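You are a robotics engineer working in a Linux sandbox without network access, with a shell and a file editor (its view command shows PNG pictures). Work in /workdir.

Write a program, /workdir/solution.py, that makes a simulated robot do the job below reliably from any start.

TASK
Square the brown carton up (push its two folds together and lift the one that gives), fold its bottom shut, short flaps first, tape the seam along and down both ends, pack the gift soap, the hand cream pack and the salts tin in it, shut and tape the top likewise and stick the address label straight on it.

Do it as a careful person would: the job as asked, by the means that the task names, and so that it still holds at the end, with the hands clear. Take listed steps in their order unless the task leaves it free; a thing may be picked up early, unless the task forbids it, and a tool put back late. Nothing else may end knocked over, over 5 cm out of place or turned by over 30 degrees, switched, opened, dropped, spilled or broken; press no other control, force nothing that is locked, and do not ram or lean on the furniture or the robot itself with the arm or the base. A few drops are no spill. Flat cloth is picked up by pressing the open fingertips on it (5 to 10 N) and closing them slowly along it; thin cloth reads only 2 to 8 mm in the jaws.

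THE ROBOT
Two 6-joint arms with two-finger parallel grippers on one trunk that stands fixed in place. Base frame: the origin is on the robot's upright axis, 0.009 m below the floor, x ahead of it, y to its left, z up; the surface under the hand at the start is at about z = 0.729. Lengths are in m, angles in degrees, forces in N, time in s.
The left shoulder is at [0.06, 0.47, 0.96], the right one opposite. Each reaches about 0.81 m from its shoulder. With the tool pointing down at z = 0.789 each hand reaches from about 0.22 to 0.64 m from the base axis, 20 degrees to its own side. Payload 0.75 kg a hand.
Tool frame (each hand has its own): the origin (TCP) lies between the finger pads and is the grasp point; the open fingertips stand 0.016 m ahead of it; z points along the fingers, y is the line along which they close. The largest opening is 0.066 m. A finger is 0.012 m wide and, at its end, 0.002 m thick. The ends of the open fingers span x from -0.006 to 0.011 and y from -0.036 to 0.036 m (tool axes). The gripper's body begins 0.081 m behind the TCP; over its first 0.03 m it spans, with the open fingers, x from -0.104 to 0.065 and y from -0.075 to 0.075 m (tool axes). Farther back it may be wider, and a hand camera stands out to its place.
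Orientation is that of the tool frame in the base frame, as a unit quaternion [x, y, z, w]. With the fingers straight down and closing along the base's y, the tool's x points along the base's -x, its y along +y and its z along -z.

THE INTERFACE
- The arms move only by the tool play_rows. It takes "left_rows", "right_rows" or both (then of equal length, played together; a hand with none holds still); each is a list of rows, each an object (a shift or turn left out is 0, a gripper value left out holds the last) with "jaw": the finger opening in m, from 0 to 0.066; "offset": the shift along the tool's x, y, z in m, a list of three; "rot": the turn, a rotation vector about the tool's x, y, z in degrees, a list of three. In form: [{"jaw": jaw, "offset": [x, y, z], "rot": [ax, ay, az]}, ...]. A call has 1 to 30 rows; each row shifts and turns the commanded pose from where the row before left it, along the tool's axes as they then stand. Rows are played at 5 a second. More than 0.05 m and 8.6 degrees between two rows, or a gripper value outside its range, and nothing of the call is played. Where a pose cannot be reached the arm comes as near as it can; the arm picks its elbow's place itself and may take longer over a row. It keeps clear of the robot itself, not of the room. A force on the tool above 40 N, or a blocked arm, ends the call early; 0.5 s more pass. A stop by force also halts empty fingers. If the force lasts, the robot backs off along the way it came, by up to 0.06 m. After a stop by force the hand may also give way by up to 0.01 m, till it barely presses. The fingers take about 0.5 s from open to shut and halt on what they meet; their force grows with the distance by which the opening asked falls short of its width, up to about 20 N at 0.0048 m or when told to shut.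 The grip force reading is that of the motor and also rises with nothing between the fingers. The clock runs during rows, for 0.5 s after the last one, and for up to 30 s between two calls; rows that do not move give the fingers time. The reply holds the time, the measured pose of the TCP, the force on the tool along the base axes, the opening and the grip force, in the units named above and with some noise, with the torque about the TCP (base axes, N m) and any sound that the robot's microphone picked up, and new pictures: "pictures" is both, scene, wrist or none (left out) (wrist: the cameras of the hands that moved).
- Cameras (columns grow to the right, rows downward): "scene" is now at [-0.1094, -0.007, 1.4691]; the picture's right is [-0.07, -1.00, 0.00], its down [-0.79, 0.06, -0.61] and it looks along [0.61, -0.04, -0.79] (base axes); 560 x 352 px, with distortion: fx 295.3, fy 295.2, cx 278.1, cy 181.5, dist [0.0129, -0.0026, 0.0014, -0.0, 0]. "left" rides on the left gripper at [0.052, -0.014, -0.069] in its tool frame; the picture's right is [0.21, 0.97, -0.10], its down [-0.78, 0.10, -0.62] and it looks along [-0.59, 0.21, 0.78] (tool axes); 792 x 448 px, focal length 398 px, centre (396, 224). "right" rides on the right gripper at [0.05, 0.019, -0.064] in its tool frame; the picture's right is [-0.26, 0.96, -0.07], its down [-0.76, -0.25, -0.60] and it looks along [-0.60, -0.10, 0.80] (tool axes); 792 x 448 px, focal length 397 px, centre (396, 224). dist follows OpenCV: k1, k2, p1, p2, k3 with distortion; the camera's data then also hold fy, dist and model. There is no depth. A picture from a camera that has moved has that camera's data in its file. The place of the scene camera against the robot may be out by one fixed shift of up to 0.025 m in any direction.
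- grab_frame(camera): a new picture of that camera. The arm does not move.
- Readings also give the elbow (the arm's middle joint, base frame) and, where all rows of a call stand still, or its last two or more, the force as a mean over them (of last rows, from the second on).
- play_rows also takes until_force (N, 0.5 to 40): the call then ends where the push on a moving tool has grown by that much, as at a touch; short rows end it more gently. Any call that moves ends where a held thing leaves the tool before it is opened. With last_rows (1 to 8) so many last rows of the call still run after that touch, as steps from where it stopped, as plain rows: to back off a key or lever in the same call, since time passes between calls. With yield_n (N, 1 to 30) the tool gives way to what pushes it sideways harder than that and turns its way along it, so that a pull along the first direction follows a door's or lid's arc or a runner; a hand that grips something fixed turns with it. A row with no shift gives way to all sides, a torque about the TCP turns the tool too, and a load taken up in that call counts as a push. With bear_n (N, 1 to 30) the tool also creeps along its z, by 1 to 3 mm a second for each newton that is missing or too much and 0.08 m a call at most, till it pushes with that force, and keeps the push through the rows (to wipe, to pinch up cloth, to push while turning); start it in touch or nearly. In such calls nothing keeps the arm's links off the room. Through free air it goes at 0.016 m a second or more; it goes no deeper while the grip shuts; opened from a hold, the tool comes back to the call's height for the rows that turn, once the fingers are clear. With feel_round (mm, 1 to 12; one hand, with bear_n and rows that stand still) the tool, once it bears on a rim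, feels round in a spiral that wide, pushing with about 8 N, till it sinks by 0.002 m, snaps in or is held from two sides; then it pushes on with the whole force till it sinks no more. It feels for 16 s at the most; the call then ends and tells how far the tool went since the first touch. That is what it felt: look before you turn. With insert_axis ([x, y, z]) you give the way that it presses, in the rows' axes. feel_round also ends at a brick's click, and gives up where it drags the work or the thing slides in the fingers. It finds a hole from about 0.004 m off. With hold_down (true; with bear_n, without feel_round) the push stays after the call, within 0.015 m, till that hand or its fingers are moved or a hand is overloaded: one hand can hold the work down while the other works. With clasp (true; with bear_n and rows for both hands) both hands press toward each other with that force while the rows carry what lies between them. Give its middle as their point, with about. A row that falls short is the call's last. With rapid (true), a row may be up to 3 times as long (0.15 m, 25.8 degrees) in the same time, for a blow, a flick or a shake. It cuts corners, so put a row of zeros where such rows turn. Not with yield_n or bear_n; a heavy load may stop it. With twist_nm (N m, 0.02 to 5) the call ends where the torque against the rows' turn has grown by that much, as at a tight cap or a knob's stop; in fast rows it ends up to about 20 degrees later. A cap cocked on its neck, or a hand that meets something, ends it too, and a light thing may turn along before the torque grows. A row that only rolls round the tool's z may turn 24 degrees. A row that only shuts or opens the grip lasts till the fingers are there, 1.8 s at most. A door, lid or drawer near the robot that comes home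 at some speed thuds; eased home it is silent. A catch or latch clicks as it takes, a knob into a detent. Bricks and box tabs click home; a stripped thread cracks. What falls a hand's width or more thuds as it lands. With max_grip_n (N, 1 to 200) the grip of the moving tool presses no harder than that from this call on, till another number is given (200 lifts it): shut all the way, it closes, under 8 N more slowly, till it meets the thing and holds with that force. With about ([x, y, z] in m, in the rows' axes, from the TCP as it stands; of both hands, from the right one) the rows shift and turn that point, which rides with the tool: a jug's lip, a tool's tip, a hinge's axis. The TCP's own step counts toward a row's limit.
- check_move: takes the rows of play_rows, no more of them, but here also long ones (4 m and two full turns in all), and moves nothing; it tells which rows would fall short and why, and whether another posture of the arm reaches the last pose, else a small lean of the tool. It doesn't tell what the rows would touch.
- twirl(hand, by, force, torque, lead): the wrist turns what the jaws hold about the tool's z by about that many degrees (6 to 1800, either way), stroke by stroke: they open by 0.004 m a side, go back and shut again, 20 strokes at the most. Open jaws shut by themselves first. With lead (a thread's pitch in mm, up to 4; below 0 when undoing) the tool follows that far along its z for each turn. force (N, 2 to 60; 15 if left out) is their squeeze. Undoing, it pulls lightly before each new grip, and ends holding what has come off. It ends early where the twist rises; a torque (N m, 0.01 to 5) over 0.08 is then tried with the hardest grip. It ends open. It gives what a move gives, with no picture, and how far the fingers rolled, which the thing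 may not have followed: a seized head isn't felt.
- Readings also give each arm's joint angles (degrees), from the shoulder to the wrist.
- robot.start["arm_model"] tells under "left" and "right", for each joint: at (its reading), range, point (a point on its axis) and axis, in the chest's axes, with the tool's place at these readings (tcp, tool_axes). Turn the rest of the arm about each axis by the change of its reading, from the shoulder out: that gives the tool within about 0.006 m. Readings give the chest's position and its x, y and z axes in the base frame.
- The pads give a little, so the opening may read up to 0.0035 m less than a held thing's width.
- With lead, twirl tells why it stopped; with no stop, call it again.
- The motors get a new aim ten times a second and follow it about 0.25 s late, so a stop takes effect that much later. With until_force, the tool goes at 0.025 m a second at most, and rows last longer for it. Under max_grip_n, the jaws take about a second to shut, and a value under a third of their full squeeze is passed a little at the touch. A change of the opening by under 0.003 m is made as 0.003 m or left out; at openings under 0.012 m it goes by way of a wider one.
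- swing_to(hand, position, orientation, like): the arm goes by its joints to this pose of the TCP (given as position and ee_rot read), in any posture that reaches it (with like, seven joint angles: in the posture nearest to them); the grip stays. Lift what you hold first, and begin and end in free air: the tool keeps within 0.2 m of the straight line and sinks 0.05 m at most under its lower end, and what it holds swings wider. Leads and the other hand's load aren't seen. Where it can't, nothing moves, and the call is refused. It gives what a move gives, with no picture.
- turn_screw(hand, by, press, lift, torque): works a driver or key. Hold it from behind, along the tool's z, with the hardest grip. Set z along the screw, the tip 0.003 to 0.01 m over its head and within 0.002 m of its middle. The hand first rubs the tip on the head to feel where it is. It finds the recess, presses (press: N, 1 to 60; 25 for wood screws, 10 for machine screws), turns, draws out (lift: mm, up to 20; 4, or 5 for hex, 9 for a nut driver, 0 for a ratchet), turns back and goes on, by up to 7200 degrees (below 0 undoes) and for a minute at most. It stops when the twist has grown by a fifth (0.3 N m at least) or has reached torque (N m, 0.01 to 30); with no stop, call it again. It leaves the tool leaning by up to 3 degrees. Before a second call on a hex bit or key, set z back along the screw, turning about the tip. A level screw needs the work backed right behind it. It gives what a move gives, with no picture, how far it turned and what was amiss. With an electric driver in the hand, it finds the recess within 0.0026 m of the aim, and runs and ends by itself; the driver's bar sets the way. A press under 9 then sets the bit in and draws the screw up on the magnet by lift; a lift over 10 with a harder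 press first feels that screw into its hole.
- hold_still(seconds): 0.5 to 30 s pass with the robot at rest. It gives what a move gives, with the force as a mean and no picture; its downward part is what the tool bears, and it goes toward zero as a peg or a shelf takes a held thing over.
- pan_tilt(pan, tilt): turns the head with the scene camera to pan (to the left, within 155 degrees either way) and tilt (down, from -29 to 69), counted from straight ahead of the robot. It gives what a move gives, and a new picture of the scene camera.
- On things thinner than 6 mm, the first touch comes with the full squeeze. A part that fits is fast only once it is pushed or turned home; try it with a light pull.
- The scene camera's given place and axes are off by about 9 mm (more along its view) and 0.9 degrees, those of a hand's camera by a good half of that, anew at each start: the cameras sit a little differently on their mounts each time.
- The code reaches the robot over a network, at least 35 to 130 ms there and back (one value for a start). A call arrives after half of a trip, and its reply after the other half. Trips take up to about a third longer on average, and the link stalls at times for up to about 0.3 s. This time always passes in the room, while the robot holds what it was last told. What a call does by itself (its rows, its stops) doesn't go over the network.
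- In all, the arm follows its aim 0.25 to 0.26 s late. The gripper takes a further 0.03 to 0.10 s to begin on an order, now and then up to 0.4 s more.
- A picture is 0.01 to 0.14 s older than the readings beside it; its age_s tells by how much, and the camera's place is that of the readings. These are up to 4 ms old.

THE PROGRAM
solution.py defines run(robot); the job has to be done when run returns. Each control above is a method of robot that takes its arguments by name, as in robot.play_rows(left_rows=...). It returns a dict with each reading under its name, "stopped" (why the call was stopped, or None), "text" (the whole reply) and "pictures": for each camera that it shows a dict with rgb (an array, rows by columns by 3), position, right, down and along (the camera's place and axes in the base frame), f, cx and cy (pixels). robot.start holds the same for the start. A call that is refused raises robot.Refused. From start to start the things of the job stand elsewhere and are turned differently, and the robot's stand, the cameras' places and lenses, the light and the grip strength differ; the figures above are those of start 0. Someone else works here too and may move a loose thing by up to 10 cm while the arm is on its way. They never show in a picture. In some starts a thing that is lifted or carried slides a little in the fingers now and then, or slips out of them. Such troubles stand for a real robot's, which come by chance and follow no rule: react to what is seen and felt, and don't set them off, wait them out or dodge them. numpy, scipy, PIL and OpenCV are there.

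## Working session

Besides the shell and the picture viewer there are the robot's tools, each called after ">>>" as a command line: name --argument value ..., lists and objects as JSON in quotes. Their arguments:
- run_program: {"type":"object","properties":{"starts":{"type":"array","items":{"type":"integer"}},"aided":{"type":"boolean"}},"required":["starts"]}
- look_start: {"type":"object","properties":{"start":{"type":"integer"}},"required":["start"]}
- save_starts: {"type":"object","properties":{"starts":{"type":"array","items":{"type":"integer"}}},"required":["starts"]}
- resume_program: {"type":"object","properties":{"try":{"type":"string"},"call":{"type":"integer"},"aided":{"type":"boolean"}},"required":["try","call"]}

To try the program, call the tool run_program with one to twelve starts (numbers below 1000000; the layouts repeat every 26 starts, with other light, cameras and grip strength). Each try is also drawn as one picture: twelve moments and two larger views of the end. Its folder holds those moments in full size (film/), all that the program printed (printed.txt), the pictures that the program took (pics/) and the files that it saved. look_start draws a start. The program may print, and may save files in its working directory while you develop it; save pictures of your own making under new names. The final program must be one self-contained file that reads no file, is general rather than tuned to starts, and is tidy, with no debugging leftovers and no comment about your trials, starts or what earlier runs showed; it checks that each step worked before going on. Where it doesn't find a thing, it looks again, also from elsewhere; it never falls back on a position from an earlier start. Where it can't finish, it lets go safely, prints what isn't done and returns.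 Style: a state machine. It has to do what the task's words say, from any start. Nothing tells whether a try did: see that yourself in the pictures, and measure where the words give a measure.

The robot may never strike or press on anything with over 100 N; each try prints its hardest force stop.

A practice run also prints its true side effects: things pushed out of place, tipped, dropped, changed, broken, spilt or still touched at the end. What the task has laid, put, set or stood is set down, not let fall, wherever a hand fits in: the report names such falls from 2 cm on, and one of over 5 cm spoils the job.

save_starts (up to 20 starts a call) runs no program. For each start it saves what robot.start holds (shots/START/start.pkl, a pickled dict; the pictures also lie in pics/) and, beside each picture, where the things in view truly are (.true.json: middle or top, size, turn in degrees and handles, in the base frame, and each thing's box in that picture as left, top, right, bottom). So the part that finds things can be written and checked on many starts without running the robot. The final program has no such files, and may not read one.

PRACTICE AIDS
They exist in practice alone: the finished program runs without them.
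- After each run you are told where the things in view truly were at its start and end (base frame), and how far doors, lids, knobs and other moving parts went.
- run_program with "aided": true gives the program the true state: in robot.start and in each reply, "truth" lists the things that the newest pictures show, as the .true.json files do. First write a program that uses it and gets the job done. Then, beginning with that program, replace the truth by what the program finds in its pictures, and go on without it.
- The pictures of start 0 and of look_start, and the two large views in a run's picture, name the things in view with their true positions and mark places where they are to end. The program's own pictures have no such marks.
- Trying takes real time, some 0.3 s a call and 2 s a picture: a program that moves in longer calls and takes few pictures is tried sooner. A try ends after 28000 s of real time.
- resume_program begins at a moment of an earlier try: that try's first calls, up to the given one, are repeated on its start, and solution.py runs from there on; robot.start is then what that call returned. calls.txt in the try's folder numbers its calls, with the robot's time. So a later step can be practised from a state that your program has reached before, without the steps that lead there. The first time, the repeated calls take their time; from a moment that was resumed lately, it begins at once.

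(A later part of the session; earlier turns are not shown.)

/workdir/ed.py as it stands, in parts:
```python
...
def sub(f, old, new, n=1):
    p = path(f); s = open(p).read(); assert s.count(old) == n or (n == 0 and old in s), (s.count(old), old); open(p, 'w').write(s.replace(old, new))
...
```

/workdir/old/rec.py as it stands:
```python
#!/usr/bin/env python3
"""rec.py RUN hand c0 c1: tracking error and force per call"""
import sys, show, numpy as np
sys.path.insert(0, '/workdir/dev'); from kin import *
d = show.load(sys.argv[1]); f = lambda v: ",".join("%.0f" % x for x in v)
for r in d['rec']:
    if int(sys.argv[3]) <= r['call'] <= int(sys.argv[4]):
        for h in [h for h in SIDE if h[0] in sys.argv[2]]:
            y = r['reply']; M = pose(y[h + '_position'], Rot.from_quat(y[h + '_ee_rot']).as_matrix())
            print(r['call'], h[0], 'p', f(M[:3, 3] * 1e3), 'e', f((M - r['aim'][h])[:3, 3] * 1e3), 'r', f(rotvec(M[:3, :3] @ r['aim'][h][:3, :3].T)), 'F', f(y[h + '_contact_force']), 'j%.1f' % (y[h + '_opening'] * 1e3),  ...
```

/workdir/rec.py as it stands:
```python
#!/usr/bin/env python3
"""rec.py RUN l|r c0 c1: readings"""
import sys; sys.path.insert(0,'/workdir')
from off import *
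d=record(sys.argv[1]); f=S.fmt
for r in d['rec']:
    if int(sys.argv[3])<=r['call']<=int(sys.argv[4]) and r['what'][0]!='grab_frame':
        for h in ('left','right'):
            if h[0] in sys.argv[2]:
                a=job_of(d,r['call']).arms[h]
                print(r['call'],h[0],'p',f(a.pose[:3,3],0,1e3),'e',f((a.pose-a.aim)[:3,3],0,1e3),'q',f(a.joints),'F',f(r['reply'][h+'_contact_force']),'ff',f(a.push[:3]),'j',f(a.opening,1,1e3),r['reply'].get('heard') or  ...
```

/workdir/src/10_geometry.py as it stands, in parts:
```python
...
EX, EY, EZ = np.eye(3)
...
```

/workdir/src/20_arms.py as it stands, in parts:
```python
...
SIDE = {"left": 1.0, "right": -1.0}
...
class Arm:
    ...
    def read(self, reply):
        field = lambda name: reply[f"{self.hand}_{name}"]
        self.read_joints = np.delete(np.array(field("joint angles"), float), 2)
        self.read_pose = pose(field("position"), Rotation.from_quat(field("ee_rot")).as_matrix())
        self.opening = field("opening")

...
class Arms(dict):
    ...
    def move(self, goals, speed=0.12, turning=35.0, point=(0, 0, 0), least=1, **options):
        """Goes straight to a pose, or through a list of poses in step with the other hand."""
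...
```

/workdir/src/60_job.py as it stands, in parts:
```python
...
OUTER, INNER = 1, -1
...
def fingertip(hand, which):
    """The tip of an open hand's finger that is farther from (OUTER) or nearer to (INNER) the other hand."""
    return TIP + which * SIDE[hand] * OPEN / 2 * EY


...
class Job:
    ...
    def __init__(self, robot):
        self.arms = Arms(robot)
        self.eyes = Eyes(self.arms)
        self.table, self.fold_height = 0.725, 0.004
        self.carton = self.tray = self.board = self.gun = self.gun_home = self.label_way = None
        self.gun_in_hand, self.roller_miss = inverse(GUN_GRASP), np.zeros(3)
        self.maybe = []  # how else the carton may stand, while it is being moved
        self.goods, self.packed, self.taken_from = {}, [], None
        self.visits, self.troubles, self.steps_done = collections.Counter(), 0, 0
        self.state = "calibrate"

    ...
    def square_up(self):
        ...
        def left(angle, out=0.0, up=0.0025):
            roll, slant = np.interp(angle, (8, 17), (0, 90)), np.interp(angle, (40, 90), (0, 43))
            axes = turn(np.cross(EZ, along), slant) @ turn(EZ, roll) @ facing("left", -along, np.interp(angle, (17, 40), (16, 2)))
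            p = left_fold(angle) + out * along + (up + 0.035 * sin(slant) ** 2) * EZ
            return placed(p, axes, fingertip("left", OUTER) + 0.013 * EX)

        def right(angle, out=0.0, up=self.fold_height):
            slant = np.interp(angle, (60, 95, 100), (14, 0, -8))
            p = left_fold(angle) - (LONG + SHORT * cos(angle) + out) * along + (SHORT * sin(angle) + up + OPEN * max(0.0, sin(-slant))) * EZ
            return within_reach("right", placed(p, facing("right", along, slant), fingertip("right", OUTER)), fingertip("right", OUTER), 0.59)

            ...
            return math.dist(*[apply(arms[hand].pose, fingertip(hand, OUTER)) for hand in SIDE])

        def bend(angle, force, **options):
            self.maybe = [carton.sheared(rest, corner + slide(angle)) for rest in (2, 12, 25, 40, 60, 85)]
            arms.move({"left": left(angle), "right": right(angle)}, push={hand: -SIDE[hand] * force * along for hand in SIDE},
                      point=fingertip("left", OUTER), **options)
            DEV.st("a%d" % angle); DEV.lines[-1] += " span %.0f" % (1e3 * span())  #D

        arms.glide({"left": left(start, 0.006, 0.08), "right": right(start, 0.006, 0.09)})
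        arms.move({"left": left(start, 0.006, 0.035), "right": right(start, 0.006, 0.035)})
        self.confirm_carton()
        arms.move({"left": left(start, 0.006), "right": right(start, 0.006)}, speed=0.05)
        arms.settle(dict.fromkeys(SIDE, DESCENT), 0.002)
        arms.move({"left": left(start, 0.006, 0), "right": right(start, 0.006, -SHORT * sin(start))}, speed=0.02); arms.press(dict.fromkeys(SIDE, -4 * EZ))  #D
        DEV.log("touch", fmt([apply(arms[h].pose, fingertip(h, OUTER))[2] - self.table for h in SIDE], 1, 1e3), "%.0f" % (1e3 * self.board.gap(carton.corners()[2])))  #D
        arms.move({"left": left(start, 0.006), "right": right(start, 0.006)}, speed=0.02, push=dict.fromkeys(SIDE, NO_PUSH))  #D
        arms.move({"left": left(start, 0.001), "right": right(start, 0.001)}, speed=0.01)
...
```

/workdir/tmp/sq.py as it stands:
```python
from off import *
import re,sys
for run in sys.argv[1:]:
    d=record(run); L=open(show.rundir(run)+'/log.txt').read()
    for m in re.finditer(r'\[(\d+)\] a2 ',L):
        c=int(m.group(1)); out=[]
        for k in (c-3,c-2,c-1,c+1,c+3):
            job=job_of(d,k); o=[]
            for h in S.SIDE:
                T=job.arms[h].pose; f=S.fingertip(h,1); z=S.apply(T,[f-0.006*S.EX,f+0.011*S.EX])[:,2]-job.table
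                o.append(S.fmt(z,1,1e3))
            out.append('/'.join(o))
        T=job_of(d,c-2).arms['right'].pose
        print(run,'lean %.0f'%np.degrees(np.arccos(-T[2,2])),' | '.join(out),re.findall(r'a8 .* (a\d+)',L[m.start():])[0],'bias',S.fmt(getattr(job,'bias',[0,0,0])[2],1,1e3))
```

>>> run_program --starts '[15,42,54,55,14,17]' --aided true

```text
start 15: the program ran to its end; ended at 192 s after 132 calls; force stops 0; side effects: none; picture: runs/082_start15/film.png
truly, at the start (base frame, m): brown carton middle [0.483, 0.067, 0.73], turned -94.0 degrees; gift soap middle [0.403, 0.439, 0.748], turned -168.0 degrees; brown carton inside top [0.438, 0.07, 0.807], turned -94.0 degrees; hand cream pack middle [0.458, 0.381, 0.751], turned 23.0 degrees; salts tin middle [0.491, 0.307, 0.755], turned 43.0 degrees; address label middle [0.509, -0.408, 0.812], turned -95.0 degrees; order tray middle [0.451, 0.369, 0.734], turned -153.0 degrees; brown carton left bottom flap middle [0.4, 0.108, 0.737], turned to 0.0 degrees (shut 90.0, open 0.0); brown carton left wall middle [0.485, 0.102, 0.737], turned to 2.0 degrees (shut 90.0, open 0.0); brown carton front bottom flap middle [0.394, 0.073, 0.73], turned to 0.0 degrees (shut 90.0, open 0.0); brown carton back bottom flap middle [0.384, -0.077, 0.74], turned to 0.0 degrees (shut 90.0, open 0.0); brown carton left top flap middle [0.57, 0.096, 0.737], turned to 0.0 degrees (shut 90.0, open 0.0); brown carton back wall middle [0.472, -0.083, 0.74], turned to 178.0 degrees (shut 90.0, open 0.0); brown carton front top flap middle [0.571, 0.061, 0.73], turned to 0.0 degrees (shut 90.0, open 0.0); carton leaflet middle [0.76, 0.364, 0.861], turned -89.0 degrees; brown carton back top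 flap middle [0.561, -0.089, 0.74], turned to 0.0 degrees (shut 90.0, open 0.0)
truly, at the end (base frame, m): brown carton middle [0.417, -0.077, 0.73], turned -91.0 degrees; gift soap middle [0.403, 0.439, 0.748], turned -168.0 degrees; hand cream pack middle [0.458, 0.381, 0.751], turned 23.0 degrees; salts tin middle [0.491, 0.307, 0.755], turned 43.0 degrees; address label middle [0.509, -0.408, 0.812], turned -95.0 degrees; brown carton back wall middle [0.417, -0.072, 0.884], turned to 88.2 degrees (shut 90.0, open 0.0); brown carton back top flap middle [0.506, -0.074, 0.884], turned to 0.0 degrees (shut 90.0, open 0.0); brown carton back bottom flap middle [0.328, -0.07, 0.884], turned to 0.0 degrees (shut 90.0, open 0.0); brown carton right wall middle [0.415, -0.186, 0.807], turned to 91.8 degrees (shut 90.0, open 0.0); brown carton right top flap middle [0.5, -0.188, 0.807], turned to -0.0 degrees (shut 90.0, open 0.0); brown carton right bottom flap middle [0.33, -0.184, 0.807], turned to -0.0 degrees (shut 90.0, open 0.0); order tray middle [0.451, 0.369, 0.734], turned -153.0 degrees; brown carton left wall middle [0.419, 0.038, 0.807], turned to 91.8 degrees (shut 90.0, open 0.0); brown carton left top flap middle [0.504, 0.035, 0.807], turned to 1.3 degrees (shut 90.0, open 0.0); brown carton left bottom flap middle [0.334, 0.039, 0.807], turned to -0.0 degrees (shut 90.0, open 0.0); brown carton front top flap middle [0.506, -0.079, 0.731], turned to 0.1 degrees (shut 90.0, open 0.0)
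truly, parts that move: brown carton left bottom flap turns from 90 (shut) to 0 (open) degrees: 0 at the start, 0 to 0 on the way, -0 at the end; brown carton left wall turns from 90 (shut) to 0 (open) degrees: 2 at the start, 2 to 133.9 on the way, 91.8 at the end; brown carton front bottom flap turns from 90 (shut) to 0 (open) degrees: 0 at the start, 0 to 0.1 on the way, 0.1 at the end; brown carton back bottom flap turns from 90 (shut) to 0 (open) degrees: 0 at the start, 0 to 0 on the way, 0 at the end; brown carton left top flap turns from 90 (shut) to 0 (open) degrees: 0 at the start, 0 to 2.7 on the way, 1.3 at the end; brown carton back wall turns from 90 (shut) to 0 (open) degrees: 178 at the start, 46.1 to 178 on the way, 88.2 at the end; brown carton front top flap turns from 90 (shut) to 0 (open) degrees: 0 at the start, 0 to 0.2 on the way, 0.1 at the end; brown carton back top flap turns from 90 (shut) to 0 (open) degrees: 0 at the start, 0 to 0 on the way, 0 at the end

start 42: the program ran to its end; ended at 196 s after 137 calls; force stops 0; side effects: none; picture: runs/082_start42/film.png
truly, at the start (base frame, m): gift soap middle [0.412, 0.348, 0.741], turned 149.0 degrees; brown carton inside top [0.312, 0.096, 0.799], turned -89.0 degrees; hand cream pack middle [0.445, 0.409, 0.742], turned 142.0 degrees; salts tin middle [0.445, 0.482, 0.747], turned 20.0 degrees; address label middle [0.393, -0.422, 0.803], turned -95.0 degrees; order tray middle [0.433, 0.411, 0.726], turned -10.0 degrees; brown carton back bottom flap middle [0.27, -0.054, 0.731], turned to 0.0 degrees (shut 90.0, open 0.0); brown carton back wall middle [0.359, -0.053, 0.731], turned to 178.0 degrees (shut 90.0, open 0.0); brown carton front bottom flap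 middle [0.268, 0.095, 0.722], turned to 0.0 degrees (shut 90.0, open 0.0); brown carton left bottom flap middle [0.271, 0.131, 0.728], turned to 0.0 degrees (shut 90.0, open 0.0); brown carton back top flap middle [0.448, -0.052, 0.731], turned to 0.0 degrees (shut 90.0, open 0.0); brown carton left wall middle [0.356, 0.132, 0.728], turned to 2.0 degrees (shut 90.0, open 0.0); brown carton left top flap middle [0.441, 0.133, 0.728], turned to 0.0 degrees (shut 90.0, open 0.0); brown carton front top flap middle [0.445, 0.098, 0.722], turned to 0.0 degrees (shut 90.0, open 0.0); carton leaflet middle [0.703, 0.349, 0.853], turned -89.0 degrees; red tape gun middle [0.399, -0.277, 0.757], turned -5.0 degrees
truly, at the end (base frame, m): brown carton middle [0.418, -0.054, 0.722], turned -89.0 degrees; gift soap middle [0.412, 0.348, 0.741], turned 149.0 degrees; hand cream pack middle [0.445, 0.409, 0.742], turned 142.0 degrees; salts tin middle [0.445, 0.482, 0.747], turned 20.0 degrees; address label middle [0.393, -0.422, 0.803], turned -95.0 degrees; brown carton back wall middle [0.418, -0.047, 0.875], turned to 87.7 degrees (shut 90.0, open 0.0); brown carton back top flap middle [0.507, -0.045, 0.875], turned to 0.0 degrees (shut 90.0, open 0.0); brown carton back bottom flap middle [0.329, -0.049, 0.875], turned to 0.0 degrees (shut 90.0, open 0.0); brown carton right wall middle [0.42, -0.162, 0.799], turned to 92.3 degrees (shut 90.0, open 0.0); brown carton right top flap middle [0.505, -0.16, 0.799], turned to -0.0 degrees (shut 90.0, open 0.0); brown carton right bottom flap middle [0.335, -0.164, 0.799], turned to -0.0 degrees (shut 90.0, open 0.0); order tray middle [0.433, 0.411, 0.726], turned -10.0 degrees; brown carton left wall middle [0.415, 0.061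, 0.799], turned to 92.3 degrees (shut 90.0, open 0.0); brown carton left top flap middle [0.5, 0.062, 0.799], turned to 1.4 degrees (shut 90.0, open 0.0); brown carton left bottom flap middle [0.33, 0.059, 0.799], turned to 0.0 degrees (shut 90.0, open 0.0); brown carton front top flap middle [0.507, -0.051, 0.722], turned to 0.5 degrees (shut 90.0, open 0.0)
truly, parts that move: brown carton back bottom flap turns from 90 (shut) to 0 (open) degrees: 0 at the start, 0 to 0 on the way, 0 at the end; brown carton back wall turns from 90 (shut) to 0 (open) degrees: 178 at the start, 45 to 178 on the way, 87.7 at the end; brown carton front bottom flap turns from 90 (shut) to 0 (open) degrees: 0 at the start, 0 to 0.2 on the way, 0.2 at the end; brown carton left bottom flap turns from 90 (shut) to 0 (open) degrees: 0 at the start, 0 to 0 on the way, 0 at the end; brown carton back top flap turns from 90 (shut) to 0 (open) degrees: 0 at the start, 0 to 0 on the way, 0 at the end; brown carton left wall turns from 90 (shut) to 0 (open) degrees: 2 at the start, 2 to 135 on the way, 92.3 at the end; brown carton left top flap turns from 90 (shut) to 0 (open) degrees: 0 at the start, 0 to 2.1 on the way, 1.4 at the end; brown carton front top flap turns from 90 (shut) to 0 (open) degrees: 0 at the start, 0 to 0.5 on the way, 0.5 at the end

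start 54: the program ran to its end; ended at 193 s after 132 calls; force stops 0; side effects: none; picture: runs/082_start54/film.png
truly, at the start (base frame, m): gift soap middle [0.53, 0.278, 0.745], turned 168.0 degrees; brown carton inside top [0.395, 0.089, 0.803], turned -108.0 degrees; hand cream pack middle [0.46, 0.292, 0.745], turned -97.0 degrees; salts tin middle [0.393, 0.302, 0.751], turned -108.0 degrees; address label middle [0.436, -0.504, 0.808], turned -89.0 degrees; brown carton back wall middle [0.391, -0.067, 0.736], turned to 178.0 degrees (shut 90.0, open 0.0); brown carton back bottom flap middle [0.306, -0.04, 0.736], turned to 0.0 degrees (shut 90.0, open 0.0); brown carton back top flap middle [0.475, -0.095, 0.736], turned to 0.0 degrees (shut 90.0, open 0.0); brown carton left bottom flap middle [0.367, 0.135, 0.733], turned to 0.0 degrees (shut 90.0, open 0.0); brown carton front bottom flap middle [0.353, 0.103, 0.727], turned to 0.0 degrees (shut 90.0, open 0.0); brown carton left wall middle [0.448, 0.109, 0.733], turned to 2.0 degrees (shut 90.0, open 0.0); order tray middle [0.457, 0.289, 0.731], turned 82.0 degrees; brown carton front top flap middle [0.522, 0.048, 0.727], turned to 0.0 degrees (shut 90.0, open 0.0); brown carton left top flap middle [0.529, 0.082, 0.733], turned to 0.0 degrees (shut 90.0, open 0.0); red tape gun middle [0.428, -0.358, 0.762], turned 1.0 degrees; carton leaflet middle [0.73, 0.271, 0.857], turned -92.0 degrees
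truly, at the end (base frame, m): brown carton middle [0.418, -0.073, 0.727], turned -93.0 degrees; gift soap middle [0.53, 0.278, 0.745], turned 168.0 degrees; brown carton inside top [0.374, -0.071, 0.803], turned -93.0 degrees; hand cream pack middle [0.46, 0.292, 0.745], turned -97.0 degrees; salts tin middle [0.393, 0.302, 0.751], turned -108.0 degrees; address label middle [0.436, -0.504, 0.808], turned -89.0 degrees; brown carton back wall middle [0.412, -0.194, 0.819], turned to 144.0 degrees (shut 90.0, open 0.0); brown carton back bottom flap middle [0.323, -0.19, 0.819], turned to 0.0 degrees (shut 90.0, open 0.0); brown carton back top flap middle [0.501, -0.199, 0.819], turned to 0.0 degrees (shut 90.0, open 0.0); order tray middle [0.457, 0.289, 0.731], turned 82.0 degrees; brown carton left wall middle [0.421, -0.023, 0.774], turned to 36.0 degrees (shut 90.0, open 0.0); brown carton left bottom flap middle [0.336, -0.019, 0.774], turned to 0.0 degrees (shut 90.0, open 0.0); brown carton left top flap middle [0.506, -0.028, 0.773], turned to 1.4 degrees (shut 90.0, open 0.0); brown carton right bottom flap middle [0.325, -0.24, 0.771], turned to -0.0 degrees (shut 90.0, open 0.0); brown carton front bottom flap middle [0.33, -0.069, 0.727], turned to 0.0 degrees (shut 90.0, open 0.0); brown carton front top flap middle [0.507, -0.078, 0.727], turned to 0.4 degrees (shut 90.0, open 0.0)
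truly, parts that move: brown carton back wall turns from 90 (shut) to 0 (open) degrees: 178 at the start, 83.6 to 178 on the way, 144 at the end; brown carton back bottom flap turns from 90 (shut) to 0 (open) degrees: 0 at the start, 0 to 0 on the way, 0 at the end; brown carton back top flap turns from 90 (shut) to 0 (open) degrees: 0 at the start, 0 to 0 on the way, 0 at the end; brown carton left bottom flap turns from 90 (shut) to 0 (open) degrees: 0 at the start, 0 to 0 on the way, 0 at the end; brown carton front bottom flap turns from 90 (shut) to 0 (open) degrees: 0 at the start, 0 to 0 on the way, 0 at the end; brown carton left wall turns from 90 (shut) to 0 (open) degrees: 2 at the start, 2 to 96.4 on the way, 36 at the end; brown carton front top flap turns from 90 (shut) to 0 (open) degrees: 0 at the start, 0 to 0.4 on the way, 0.4 at the end; brown carton left top flap turns from 90 (shut) to 0 (open) degrees: 0 at the start, 0 to 2 on the way, 1.4 at the end

start 55: the program ran to its end; ended at 197 s after 133 calls; force stops 0; side effects: none; picture: runs/082_start55/film.png
truly, at the start (base frame, m): brown carton middle [0.4, 0.085, 0.726], turned -79.0 degrees; gift soap middle [0.499, 0.449, 0.744], turned -167.0 degrees; brown carton inside top [0.357, 0.077, 0.803], turned -79.0 degrees; hand cream pack middle [0.502, 0.371, 0.746], turned -11.0 degrees; salts tin middle [0.494, 0.311, 0.751], turned 159.0 degrees; address label middle [0.439, -0.412, 0.808], turned -84.0 degrees; brown carton back bottom flap middle [0.341, -0.079, 0.735], turned to 0.0 degrees (shut 90.0, open 0.0); brown carton back wall middle [0.429, -0.062, 0.735], turned to 178.0 degrees (shut 90.0, open 0.0); brown carton front bottom flap middle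 [0.313, 0.068, 0.726], turned to 0.0 degrees (shut 90.0, open 0.0); brown carton left bottom flap middle [0.31, 0.104, 0.733], turned to 0.0 degrees (shut 90.0, open 0.0); brown carton left wall middle [0.394, 0.12, 0.733], turned to 2.0 degrees (shut 90.0, open 0.0); brown carton back top flap middle [0.516, -0.045, 0.735], turned to 0.0 degrees (shut 90.0, open 0.0); order tray middle [0.502, 0.373, 0.73], turned 172.0 degrees; brown carton left top flap middle [0.477, 0.136, 0.733], turned to 0.0 degrees (shut 90.0, open 0.0); brown carton front top flap middle [0.488, 0.102, 0.726], turned to 0.0 degrees (shut 90.0, open 0.0); red tape gun middle [0.417, -0.268, 0.761], turned 6.0 degrees
truly, at the end (base frame, m): brown carton middle [0.411, -0.061, 0.726], turned -89.0 degrees; gift soap middle [0.499, 0.449, 0.744], turned -167.0 degrees; hand cream pack middle [0.502, 0.371, 0.746], turned -11.0 degrees; salts tin middle [0.494, 0.311, 0.751], turned 159.0 degrees; address label middle [0.439, -0.412, 0.808], turned -84.0 degrees; brown carton back wall middle [0.411, -0.059, 0.88], turned to 89.3 degrees (shut 90.0, open 0.0); brown carton back top flap middle [0.5, -0.058, 0.88], turned to 0.0 degrees (shut 90.0, open 0.0); brown carton back bottom flap middle [0.322, -0.061, 0.88], turned to 0.0 degrees (shut 90.0, open 0.0); brown carton right wall middle [0.413, -0.172, 0.803], turned to 90.7 degrees (shut 90.0, open 0.0); brown carton right top flap middle [0.498, -0.171, 0.803], turned to 0.0 degrees (shut 90.0, open 0.0); brown carton right bottom flap middle [0.328, -0.173, 0.803], turned to -0.0 degrees (shut 90.0, open 0.0); order tray middle [0.502, 0.373, 0.73], turned 172.0 degrees; brown carton left wall middle [0.409, 0.052, 0.803], turned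 to 90.7 degrees (shut 90.0, open 0.0); brown carton left top flap middle [0.494, 0.052, 0.803], turned to 1.4 degrees (shut 90.0, open 0.0); brown carton left bottom flap middle [0.324, 0.05, 0.803], turned to 0.0 degrees (shut 90.0, open 0.0); brown carton front top flap middle [0.5, -0.06, 0.726], turned to 0.5 degrees (shut 90.0, open 0.0)
truly, parts that move: brown carton back bottom flap turns from 90 (shut) to 0 (open) degrees: 0 at the start, 0 to 0 on the way, 0 at the end; brown carton back wall turns from 90 (shut) to 0 (open) degrees: 178 at the start, 46.1 to 178 on the way, 89.3 at the end; brown carton front bottom flap turns from 90 (shut) to 0 (open) degrees: 0 at the start, 0 to 0.2 on the way, 0.2 at the end; brown carton left bottom flap turns from 90 (shut) to 0 (open) degrees: 0 at the start, 0 to 0 on the way, 0 at the end; brown carton left wall turns from 90 (shut) to 0 (open) degrees: 2 at the start, 2 to 133.9 on the way, 90.7 at the end; brown carton back top flap turns from 90 (shut) to 0 (open) degrees: 0 at the start, 0 to 0 on the way, 0 at the end; brown carton left top flap turns from 90 (shut) to 0 (open) degrees: 0 at the start, 0 to 2 on the way, 1.4 at the end; brown carton front top flap turns from 90 (shut) to 0 (open) degrees: 0 at the start, 0 to 0.6 on the way, 0.5 at the end

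start 14: the program ran to its end; ended at 180 s after 131 calls; force stops 0; side effects: none; picture: runs/082_start14/film.png
truly, at the start (base frame, m): brown carton middle [0.486, 0.128, 0.725], turned -89.0 degrees; gift soap middle [0.548, 0.424, 0.745], turned -101.0 degrees; brown carton inside top [0.442, 0.127, 0.802], turned -89.0 degrees; hand cream pack middle [0.474, 0.459, 0.745], turned -134.0 degrees; salts tin middle [0.415, 0.515, 0.752], turned 142.0 degrees; address label middle [0.588, -0.365, 0.807], turned -85.0 degrees; order tray middle [0.483, 0.459, 0.729], turned 56.0 degrees; brown carton back bottom flap middle [0.4, -0.024, 0.734], turned to 0.1 degrees (shut 90.0, open 0.0); brown carton front bottom flap middle [0.398, 0.126, 0.725], turned to -0.1 degrees (shut 90.0, open 0.0); brown carton back wall middle [0.489, -0.022, 0.734], turned to 178.0 degrees (shut 90.0, open 0.0); brown carton left bottom flap middle [0.401, 0.161, 0.732], turned to 0.1 degrees (shut 90.0, open 0.0); brown carton left wall middle [0.486, 0.163, 0.732], turned to 2.0 degrees (shut 90.0, open 0.0); brown carton back top flap middle [0.577, -0.021, 0.734], turned to 0.1 degrees (shut 90.0, open 0.0); brown carton left top flap middle [0.571, 0.164, 0.732], turned to 0.1 degrees (shut 90.0, open 0.0); carton leaflet middle [0.769, 0.425, 0.856], turned -83.0 degrees; brown carton front top flap middle [0.575, 0.129, 0.725], turned to -0.1 degrees (shut 90.0, open 0.0)
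truly, at the end (base frame, m): brown carton middle [0.435, -0.007, 0.725], turned -85.0 degrees; gift soap middle [0.548, 0.424, 0.745], turned -101.0 degrees; brown carton inside top [0.39, -0.01, 0.802], turned -85.0 degrees; hand cream pack middle [0.474, 0.459, 0.745], turned -134.0 degrees; salts tin middle [0.415, 0.515, 0.752], turned 142.0 degrees; address label middle [0.588, -0.365, 0.807], turned -85.0 degrees; brown carton back wall middle [0.443, -0.114, 0.834], turned to 135.9 degrees (shut 90.0, open 0.0); brown carton back top flap middle [0.532, -0.106, 0.834], turned to 0.1 degrees (shut 90.0, open 0.0); brown carton back bottom flap middle [0.355, -0.121, 0.833], turned to 0.1 degrees (shut 90.0, open 0.0); brown carton left wall middle [0.43, 0.051, 0.781], turned to 44.1 degrees (shut 90.0, open 0.0); brown carton right bottom flap middle [0.363, -0.178, 0.778], turned to -0.0 degrees (shut 90.0, open 0.0); order tray middle [0.483, 0.459, 0.729], turned 56.0 degrees; brown carton left top flap middle [0.515, 0.057, 0.78], turned to 1.3 degrees (shut 90.0, open 0.0); brown carton left bottom flap middle [0.345, 0.044, 0.781], turned to 0.1 degrees (shut 90.0, open 0.0); brown carton front top flap middle [0.523, 0.001, 0.726], turned to 1.0 degrees (shut 90.0, open 0.0); brown carton front bottom flap middle [0.346, -0.014, 0.725], turned to 0.4 degrees (shut 90.0, open 0.0)
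truly, parts that move: brown carton back bottom flap turns from 90 (shut) to 0 (open) degrees: 0.1 at the start, 0.1 to 0.1 on the way, 0.1 at the end; brown carton front bottom flap turns from 90 (shut) to 0 (open) degrees: -0.1 at the start, -0.1 to 0.4 on the way, 0.4 at the end; brown carton back wall turns from 90 (shut) to 0 (open) degrees: 178 at the start, 85.6 to 178 on the way, 135.9 at the end; brown carton left bottom flap turns from 90 (shut) to 0 (open) degrees: 0.1 at the start, 0.1 to 0.1 on the way, 0.1 at the end; brown carton left wall turns from 90 (shut) to 0 (open) degrees: 2 at the start, 2 to 94.4 on the way, 44.1 at the end; brown carton back top flap turns from 90 (shut) to 0 (open) degrees: 0.1 at the start, 0.1 to 0.1 on the way, 0.1 at the end; brown carton left top flap turns from 90 (shut) to 0 (open) degrees: 0.1 at the start, 0.1 to 2.2 on the way, 1.3 at the end; brown carton front top flap turns from 90 (shut) to 0 (open) degrees: -0.1 at the start, -0.1 to 1.2 on the way, 1 at the end

start 17: the program ran to its end; ended at 193 s after 133 calls; force stops 0; side effects: none; picture: runs/082_start17/film.png
truly, at the start (base frame, m): brown carton middle [0.394, 0.109, 0.719], turned -108.0 degrees; gift soap middle [0.443, 0.329, 0.737], turned 29.0 degrees; brown carton inside top [0.351, 0.123, 0.796], turned -108.0 degrees; hand cream pack middle [0.361, 0.372, 0.74], turned -129.0 degrees; salts tin middle [0.319, 0.411, 0.743], turned -9.0 degrees; address label middle [0.469, -0.399, 0.801], turned -87.0 degrees; brown carton back bottom flap middle [0.264, -0.007, 0.728], turned to 0.0 degrees (shut 90.0, open 0.0); brown carton back wall middle [0.349, -0.034, 0.728], turned to 178.0 degrees (shut 90.0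, open 0.0); order tray middle [0.389, 0.38, 0.723], turned 55.0 degrees; brown carton back top flap middle [0.433, -0.06, 0.728], turned to 0.0 degrees (shut 90.0, open 0.0); brown carton front bottom flap middle [0.309, 0.136, 0.719], turned to 0.0 degrees (shut 90.0, open 0.0); brown carton left bottom flap middle [0.324, 0.168, 0.726], turned to 0.0 degrees (shut 90.0, open 0.0); brown carton left wall middle [0.405, 0.143, 0.726], turned to 2.0 degrees (shut 90.0, open 0.0); brown carton front top flap middle [0.479, 0.083, 0.719], turned to 0.0 degrees (shut 90.0, open 0.0); brown carton left top flap middle [0.486, 0.117, 0.726], turned to 0.0 degrees (shut 90.0, open 0.0); red tape gun middle [0.455, -0.255, 0.754], turned 3.0 degrees
truly, at the end (base frame, m): brown carton middle [0.406, -0.059, 0.719], turned -92.0 degrees; gift soap middle [0.443, 0.329, 0.737], turned 29.0 degrees; hand cream pack middle [0.361, 0.372, 0.74], turned -129.0 degrees; salts tin middle [0.319, 0.411, 0.743], turned -9.0 degrees; address label middle [0.469, -0.399, 0.801], turned -87.0 degrees; brown carton back wall middle [0.406, -0.053, 0.873], turned to 87.7 degrees (shut 90.0, open 0.0); brown carton back top flap middle [0.495, -0.055, 0.873], turned to 0.1 degrees (shut 90.0, open 0.0); brown carton back bottom flap middle [0.318, -0.05, 0.873], turned to 0.0 degrees (shut 90.0, open 0.0); brown carton right wall middle [0.403, -0.167, 0.796], turned to 92.3 degrees (shut 90.0, open 0.0); brown carton right top flap middle [0.487, -0.17, 0.796], turned to 0.0 degrees (shut 90.0, open 0.0); brown carton right bottom flap middle [0.318, -0.165, 0.796], turned to -0.0 degrees (shut 90.0, open 0.0); order tray middle [0.389, 0.38, 0.723], turned 55.0 degrees; brown carton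 left wall middle [0.41, 0.056, 0.796], turned to 92.3 degrees (shut 90.0, open 0.0); brown carton left top flap middle [0.495, 0.052, 0.796], turned to 1.3 degrees (shut 90.0, open 0.0); brown carton left bottom flap middle [0.325, 0.059, 0.796], turned to -0.0 degrees (shut 90.0, open 0.0); brown carton front top flap middle [0.495, -0.062, 0.719], turned to 0.2 degrees (shut 90.0, open 0.0)
truly, parts that move: brown carton back bottom flap turns from 90 (shut) to 0 (open) degrees: 0 at the start, 0 to 0 on the way, 0 at the end; brown carton back wall turns from 90 (shut) to 0 (open) degrees: 178 at the start, 45 to 178 on the way, 87.7 at the end; brown carton back top flap turns from 90 (shut) to 0 (open) degrees: 0 at the start, 0 to 0.1 on the way, 0.1 at the end; brown carton front bottom flap turns from 90 (shut) to 0 (open) degrees: 0 at the start, 0 to 0.6 on the way, 0.6 at the end; brown carton left bottom flap turns from 90 (shut) to 0 (open) degrees: 0 at the start, 0 to 0 on the way, -0 at the end; brown carton left wall turns from 90 (shut) to 0 (open) degrees: 2 at the start, 2 to 135 on the way, 92.3 at the end; brown carton front top flap turns from 90 (shut) to 0 (open) degrees: 0 at the start, 0 to 0.3 on the way, 0.2 at the end; brown carton left top flap turns from 90 (shut) to 0 (open) degrees: 0 at the start, 0 to 2.5 on the way, 1.3 at the end
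```

```bash
cd /workdir && ./py sq.py 82; for s in 15 42 54 55 14 17; do ./lg 82:$s 200 'touch|TROUBLE'; done; ./lg 82:54 150 'settle|a[0-9]+ .*span|alone|over' | tail -24;  ./lg 82:14 150 'a[0-9]+ .*span|alone|over' | tail -7
```

```text
82:14 bz2.4 dt-0.0 L1.6,2.8 R1.8,7.1 | L1.6,2.8 R1.2,9.5 | L0.2,3.5 R-1.5,12.1 | L-0.8,3.6 R-2.2,20.3 a6
82:15 bz3.7 dt-0.3 L1.5,2.9 R2.5,9.0 | L1.5,2.2 R2.2,9.0 | L-0.4,2.3 R-0.1,10.2 | L-0.7,2.3 R-0.5,20.7 a6
82:17 bz-1.6 dt-0.2 L1.9,1.2 R2.3,8.9 | L0.7,2.0 R2.3,9.0 | L-1.3,3.5 R0.2,9.7 | L-1.9,3.7 R-0.0,19.7 a6
82:42 bz-1.0 dt-0.0 L-0.3,2.6 R4.1,8.3 | L-0.4,2.6 R2.0,10.6 | L-1.2,2.7 R-0.1,11.5 | L-2.2,3.0 R-0.3,21.6 a6
82:54 bz1.1 dt-0.2 L1.9,2.5 R1.5,10.6 | L1.9,2.5 R1.0,9.3 | L-0.7,3.5 R-1.1,10.5 | L-1.2,3.9 R-1.5,21.4 a6
82:55 bz-0.8 dt-0.0 L0.5,3.6 R2.6,9.2 | L0.2,2.9 R2.2,9.4 | L-1.3,2.7 R0.4,10.2 | L-1.8,2.9 R-0.3,19.7 a6
102 touch 0.7,-0.1 14
102 touch 1.3,2.4 60
101 touch 0.5,0.3 109
102 touch 0.7,1.0 52
101 touch 0.3,0.3 39
103 touch 0.5,0.8 36
99 settled l p 443,154,754 e 0.8,0.5,1.6 r -0,-0,0 F -5,3,5 j65.8
99 settled r p 410,-173,759 e 0.1,-1.0,0.3 r 0,-0,0 F -2,-2,6 j65.8
103 settle r p 407,-170,757 e -2.7,-3.3,-1.5 r -1,0,-0 F -5,-4,1 j65.8
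104 settle r p 411,-167,760 e 1.5,-0.1,1.7 r 0,-0,-0 F -7,-5,2 j65.8
105 settled l p 441,150,753 e -1.6,1.7,0.3 r -0,0,-0 F -10,7,4 j65.8
105 settled r p 410,-166,759 e -0.3,0.4,0.4 r 0,-0,-0 F -7,-6,2 j65.8
107 a2 422,-4,731 y87 t0 a2 span 368
109 a8 423,-4,737 y87 t0 a6 span 368
111 a17 422,-4,750 y87 t0 a16 span 376
113 a26 420,-9,762 y88 t0 a26 span 370
115 a36 421,-14,775 y88 t0 a38 span 361
117 a46 421,-23,785 y87 t0 a49 span 347
119 a60 421,-35,795 y87 t0 a63 span 326
121 a75 420,-51,803 y87 t1 a77 span 299
123 a95 418,-64,805 y87 t1 a96 span 257
125 a100 415,-134,773 y87 t0 a36 span 247
128 alone 415,-134,773 y87 t0 a36
130 over 415,-134,773 y87 t0 a36
116 a46 439,34,784 y92 t0 a48 span 349
118 a60 438,21,795 y92 t1 a64 span 327
120 a75 438,5,807 y92 t2 a78 span 302
122 a95 439,-7,805 y92 t1 a94 span 262
124 a100 439,-60,780 y95 t0 a44 span 248
127 alone 439,-60,780 y95 t0 a44
129 over 439,-60,780 y95 t0 a44
```

```bash
cd /workdir && ./py - <<'E'
from ed import *
s=open('src/60_job.py').read().split('\n')
s=[l for l in s if not (l.endswith('#D') and ('left(start, 0.006' in l or '"touch"' in l))]
open('src/60_job.py','w').write('\n'.join(s))
sub(60,'0.725, 0.004\n','0.725, 0.0035\n')
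sub(60,'(60, 95, 100), (14, 0, -8)','(60, 95, 100), (14, 5, -8)')
sub(60,'''            arms.move({"left": left(angle), "right": right(angle)}, push={hand: -SIDE[hand] * force * along for hand in SIDE},
                      point=fingertip("left", OUTER), **options)
''','''            push = {"left": -force * along, "right": force * along - np.interp(angle, (60, 95, 100), (0, 3, 6)) * EZ}
            arms.move({"left": left(angle), "right": right(angle)}, push=push, point=fingertip("left", OUTER), **options)
''')
E
./lg 81:55 230 . | sed -n '/^63[0-9]/,/^70[0-9]/p' | head -40
```

```text
633 seen 390,-16,775 y-23 t0 a87 FLNR 90,90,90,90 err 1,-0,-2 0,0,0 0.73
636 found  tape gun 0,1,0 0 0.92 
639 found  tape gun 0,1,0 0 0.90 
642 found  tape gun 0,-0,0 0 0.83 
643 STOPPED stopped in row 3 (right hand): the force on the tool passed its limit at 40 N (the readings are from after the stop); the commanded pose is now the measured one
643 TROUBLE take_gun:1490 grip_gun:1448 move:340 play:325 Trouble('stopped in row 3 (right hand): the force on the tool passed its limit at 40 N (the readings are from after the stop); the commanded pose is now the measured one'
646 == take_gun t=955
650 seen 390,-16,775 y-23 t0 a88 FLNR 90,90,90,90 err 1,-1,-2 0,0,0 0.73
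653 found  tape gun 1,1,-1 0 0.87 
654 == take_gun t=967
658 seen 390,-16,775 y-23 t0 a87 FLNR 90,90,90,90 err 0,-1,-2 0,0,1 0.73
661 found  tape gun 1,1,0 0 0.92 
664 found  tape gun 1,1,0 0 0.92 
667 found  tape gun 1,1,-0 0 0.85 
668  r p 414,-271,756 e -0.1,-0.7,2.0 r 0,-0,-0 F -4,-5,6 j51.9
671 STOPPED stopped in row 7 (right hand): the held thing left the tool; the commanded pose is now the measured one
671 TROUBLE take_gun:1494 move:340 play:325 Trouble('stopped in row 7 (right hand): the held thing left the tool; the commanded pose is now the measured one')
674 == take_gun t=993
678 seen 390,-16,775 y-22 t0 a88 FLNR 90,90,90,90 err 1,-1,-2 1,0,1 0.74
681 found  tape gun 0,0,1 0 0.88 
682 == take_gun t=1005
683 REFUSED play_rows row 1 steps farther than a row can; nothing moved
683 TROUBLE take_gun:1484 stand_back:1168 glide:350 play:320 call:286 Trouble('row 1 steps farther than a row can; nothing moved')
686 == take_gun t=1010
690 seen 390,-16,775 y-22 t0 a88 FLNR 90,90,90,90 err 1,-1,-2 1,0,1 0.74
693 found  tape gun 0,-0,1 0 0.91 
696 found  tape gun 0,0,0 0 0.88 
699 found  tape gun 0,-0,-0 0 0.82 
700  r p 380,-309,756 e 0.2,0.3,1.5 r 0,-0,-0 F -4,-2,7 j51.7
```

```bash
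cd /workdir && ./rec.py 81:55 r 632 690 | cut -c1-170
```

```text
634 r p 394,-288,902 e 10,0,-3 q 38,-3,137,-67,20,-92 F 1,1,5 ff 0,0,0 j 65.9  
637 r p 382,-290,818 e 10,1,-2 q 38,12,143,-125,21,-32 F 2,0,5 ff 0,0,0 j 51.9  
640 r p 395,-285,793 e 17,5,5 q 38,19,141,-139,26,-16 F -9,-6,15 ff 0,0,0 j 51.8  
643 r p 413,-275,786 e 22,11,31 q 38,23,138,-142,29,-12 F 5,4,-12 ff 0,0,0 j 51.9  
644 r p 412,-275,786 e -1,-0,-0 q 38,23,138,-142,29,-12 F 4,5,-11 ff 0,0,0 j 65.9  
645 r p 410,-274,963 e -2,1,9 q 38,-9,132,-55,22,-105 F 2,0,-6 ff 0,0,0 j 65.9  
646 r p 412,-274,966 e -1,1,2 q 38,-9,131,-51,23,-109 F -0,-2,-6 ff 0,0,0 j 65.9  
647 r p 304,-304,1044 e -0,-1,0 q 31,-12,106,5,86,-46 F 0,2,-5 ff 0,0,0 j 65.9  
651 r p 390,-285,904 e -1,-0,-0 q 40,-3,136,-62,23,-95 F -0,1,4 ff 0,0,0 j 65.9  
654 r p 390,-285,904 e -1,0,-1 q 40,-3,136,-62,23,-95 F -0,1,6 ff 0,0,0 j 65.9  
655 r p 305,-304,1044 e 0,-0,-0 q 31,-12,106,5,86,-46 F 2,1,-6 ff 0,0,0 j 65.9  
659 r p 414,-270,905 e -0,-1,0 q 41,2,129,-60,27,-93 F 1,1,5 ff 0,0,0 j 65.9  
662 r p 402,-270,822 e -0,0,1 q 42,15,134,-97,24,-51 F 4,0,4 ff 0,0,0 j 51.9  
665 r p 407,-270,789 e -1,-0,1 q 41,22,134,-110,25,-37 F -5,-5,6 ff 0,0,0 j 51.9  
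668 r p 414,-271,756 e -0,-1,2 q 40,29,132,-122,27,-25 F -4,-5,6 ff 0,0,0 j 51.9  
669 r p 415,-271,756 e 1,-1,2 q 40,29,132,-122,27,-25 F -6,-3,4 ff 0,0,0 j 21.8  
670 r p 413,-271,782 e -1,-1,-3 q 40,24,132,-112,25,-36 F 6,8,-14 ff 0,0,4 j 21.8  
671 r p 417,-269,888 e 3,2,-16 q 40,5,130,-68,25,-84 F 2,1,0 ff 0,0,4 j 0.0  
672 r p 417,-269,888 e -0,-0,-0 q 40,5,130,-68,25,-85 F -1,-2,0 ff 0,0,0 j 15.0  
673 r p 417,-268,958 e 0,1,4 q 40,-4,125,-46,32,-109 F 2,0,-8 ff 0,0,0 j 15.0  
674 r p 417,-269,963 e -0,-0,-1 q 40,-5,124,-45,34,-110 F 2,0,-8 ff 0,0,0 j 15.0  
675 r p 304,-304,1044 e -0,-1,0 q 31,-12,106,5,86,-47 F 2,2,-6 ff 0,0,0 j 65.7  
679 r p 414,-270,905 e -0,1,1 q 41,2,129,-59,27,-94 F 0,1,4 ff 0,0,0 j 65.7  
682 r p 414,-270,905 e -0,1,0 q 41,2,129,-60,27,-94 F 0,2,4 ff 0,0,0 j 65.7  
684 r p 414,-270,905 e 109,34,-139 q 41,2,129,-60,27,-94 F 0,1,4 ff 0,0,0 j 65.7  
685 r p 380,-271,929 e 76,32,-165 q 45,-5,132,-53,33,-98 F 8,7,-3 ff 0,0,0 j 65.7  
686 r p 306,-302,1099 e 1,2,-5 q 31,-11,95,5,97,-45 F 1,1,-6 ff 0,0,0 j 65.7  
687 r p 304,-303,1044 e 0,0,0 q 31,-12,106,5,86,-46 F 10,6,4 ff 0,0,0 j 65.7  
```

```bash
cd /workdir && ./lg 81:55 200 '==' | tr '\n' ';' | cut -c1-1100; echo; ./rec.py 81:55 r 560 634 | cut -c1-130 | awk 'NR%2==0'
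```

```text
0 == calibrate t=0;67 == survey t=74;74 == make_room t=102;85 == make_room t=126;89 == square_up t=131;117 == review t=165;121 == make_room t=169;132 == make_room t=187;136 == square_up t=191;176 == review t=249;180 == stand_up t=254;189 == fold_short_flaps t=282;222 == fold_long_flaps t=344;260 == hold_shut t=406;266 == take_gun t=418;285 == tape t=439;384 == return_gun t=519;394 == check_tape t=540;403 == turn_over t=556;431 == review t=596;436 == take_good t=603;452 == put_good t=627;469 == take_good t=658;489 == put_good t=692;505 == take_good t=717;523 == put_good t=743;540 == check_goods t=768;542 == fold_short_flaps t=773;586 == fold_long_flaps t=861;623 == hold_shut t=921;629 == take_gun t=933;646 == take_gun t=955;654 == take_gun t=967;674 == take_gun t=993;682 == take_gun t=1005;686 == take_gun t=1010;705 == tape t=1028;801 == return_gun t=1106;811 == check_tape t=1126;820 == take_label t=1142;834 == bring_label t=1162;844 == lay_label t=1175;868 == press_label t=1207;929 == tidy_up t=1282;

564 r p 482,-132,816 e 4,6,5 q 29,50,62,29,75,-21 F 11,3,-2 ff -1,2,0 j 65.4  
566 r p 482,-132,815 e 4,6,5 q 29,50,62,29,74,-21 F 17,3,-1 ff -3,4,0 j 65.0  
568 r p 481,-132,815 e 4,6,5 q 29,50,62,29,74,-21 F -4,-5,-1 ff -1,1,0 j 65.5  
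571 r p 486,-139,878 e 3,6,-2 q 28,46,57,28,83,-18 F 3,2,-8 ff -0,0,0 j 65.9  
573 r p 468,-118,877 e 2,4,-2 q 31,45,60,29,80,-15 F 23,8,-3 ff -3,4,-1 j 65.0  
575 r p 453,-100,862 e 3,1,2 q 33,45,63,29,76,-14 F -2,-6,5 ff -2,3,-4 j 65.4  
577 r p 444,-87,828 e 3,3,4 q 35,47,65,29,72,-16 F 4,1,8 ff -0,0,-4 j 65.9  
581 r p 450,-94,779 e -0,8,2 q 34,53,64,30,68,-20 F -12,-7,6 ff -0,0,-4 j 65.9  
583 r p 314,-305,1042 e 10,-4,-2 q 29,-11,106,6,84,-51 F 9,6,4 ff -0,0,0 j 65.9  
591 r p 335,-96,977 e 0,-2,3 q 53,21,77,1,81,87 F -6,-9,-2 ff -0,0,0 j 65.9  
593 r p 326,-58,830 e 0,-1,7 q 57,35,83,-1,60,111 F -1,0,10 ff -0,0,0 j 65.9  
595 r p 362,-87,830 e -3,6,7 q 52,34,84,0,60,72 F -4,0,11 ff -0,0,0 j 2.9  
597 r p 365,-95,951 e 0,-3,-2 q 51,26,74,-0,79,70 F 2,2,-8 ff -0,0,0 j 65.9  
602 r p 317,-70,946 e -1,-4,2 q 57,22,81,1,72,76 F -7,-10,-0 ff -0,0,0 j 40.0  
608 r p 324,-53,838 e 0,-1,4 q 57,33,85,0,58,77 F -7,-13,1 ff 1,2,0 j 40.0  
610 r p 324,-52,838 e 0,-0,4 q 57,33,85,0,58,77 F -1,-3,4 ff 2,4,0 j 41.4  
612 r p 324,-53,837 e 0,-1,3 q 57,33,85,1,58,77 F -4,-9,3 ff 1,1,0 j 41.0  
615 r p 316,-69,942 e -2,-3,-2 q 57,23,81,0,72,77 F 1,3,-7 ff 0,0,0 j 40.0  
617 r p 349,-121,884 e 2,-1,1 q 45,12,115,25,28,46 F -8,-9,1 ff 1,2,0 j 65.7  
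619 r p 361,-95,876 e 2,-2,0 q 47,18,109,23,29,49 F -9,-13,4 ff 2,4,-3 j 65.1  
621 r p 369,-75,851 e 3,2,5 q 48,23,105,25,25,48 F -4,-6,7 ff 1,1,-4 j 65.9  
624 r p 372,-70,831 e 3,-2,3 q 48,26,104,26,23,47 F -7,-10,11 ff 0,0,-4 j 65.9  
626 r p 371,-71,829 e 2,-2,1 q 48,27,104,26,23,47 F -5,-9,8 ff 0,0,-4 j 65.9  
629 r p 340,-148,924 e 4,-2,-2 q 43,4,117,23,34,47 F 8,9,-3 ff 0,0,0 j 65.9  
634 r p 394,-288,902 e 10,0,-3 q 38,-3,137,-67,20,-92 F 1,1,5 ff 0,0,0 j 65.9  
```

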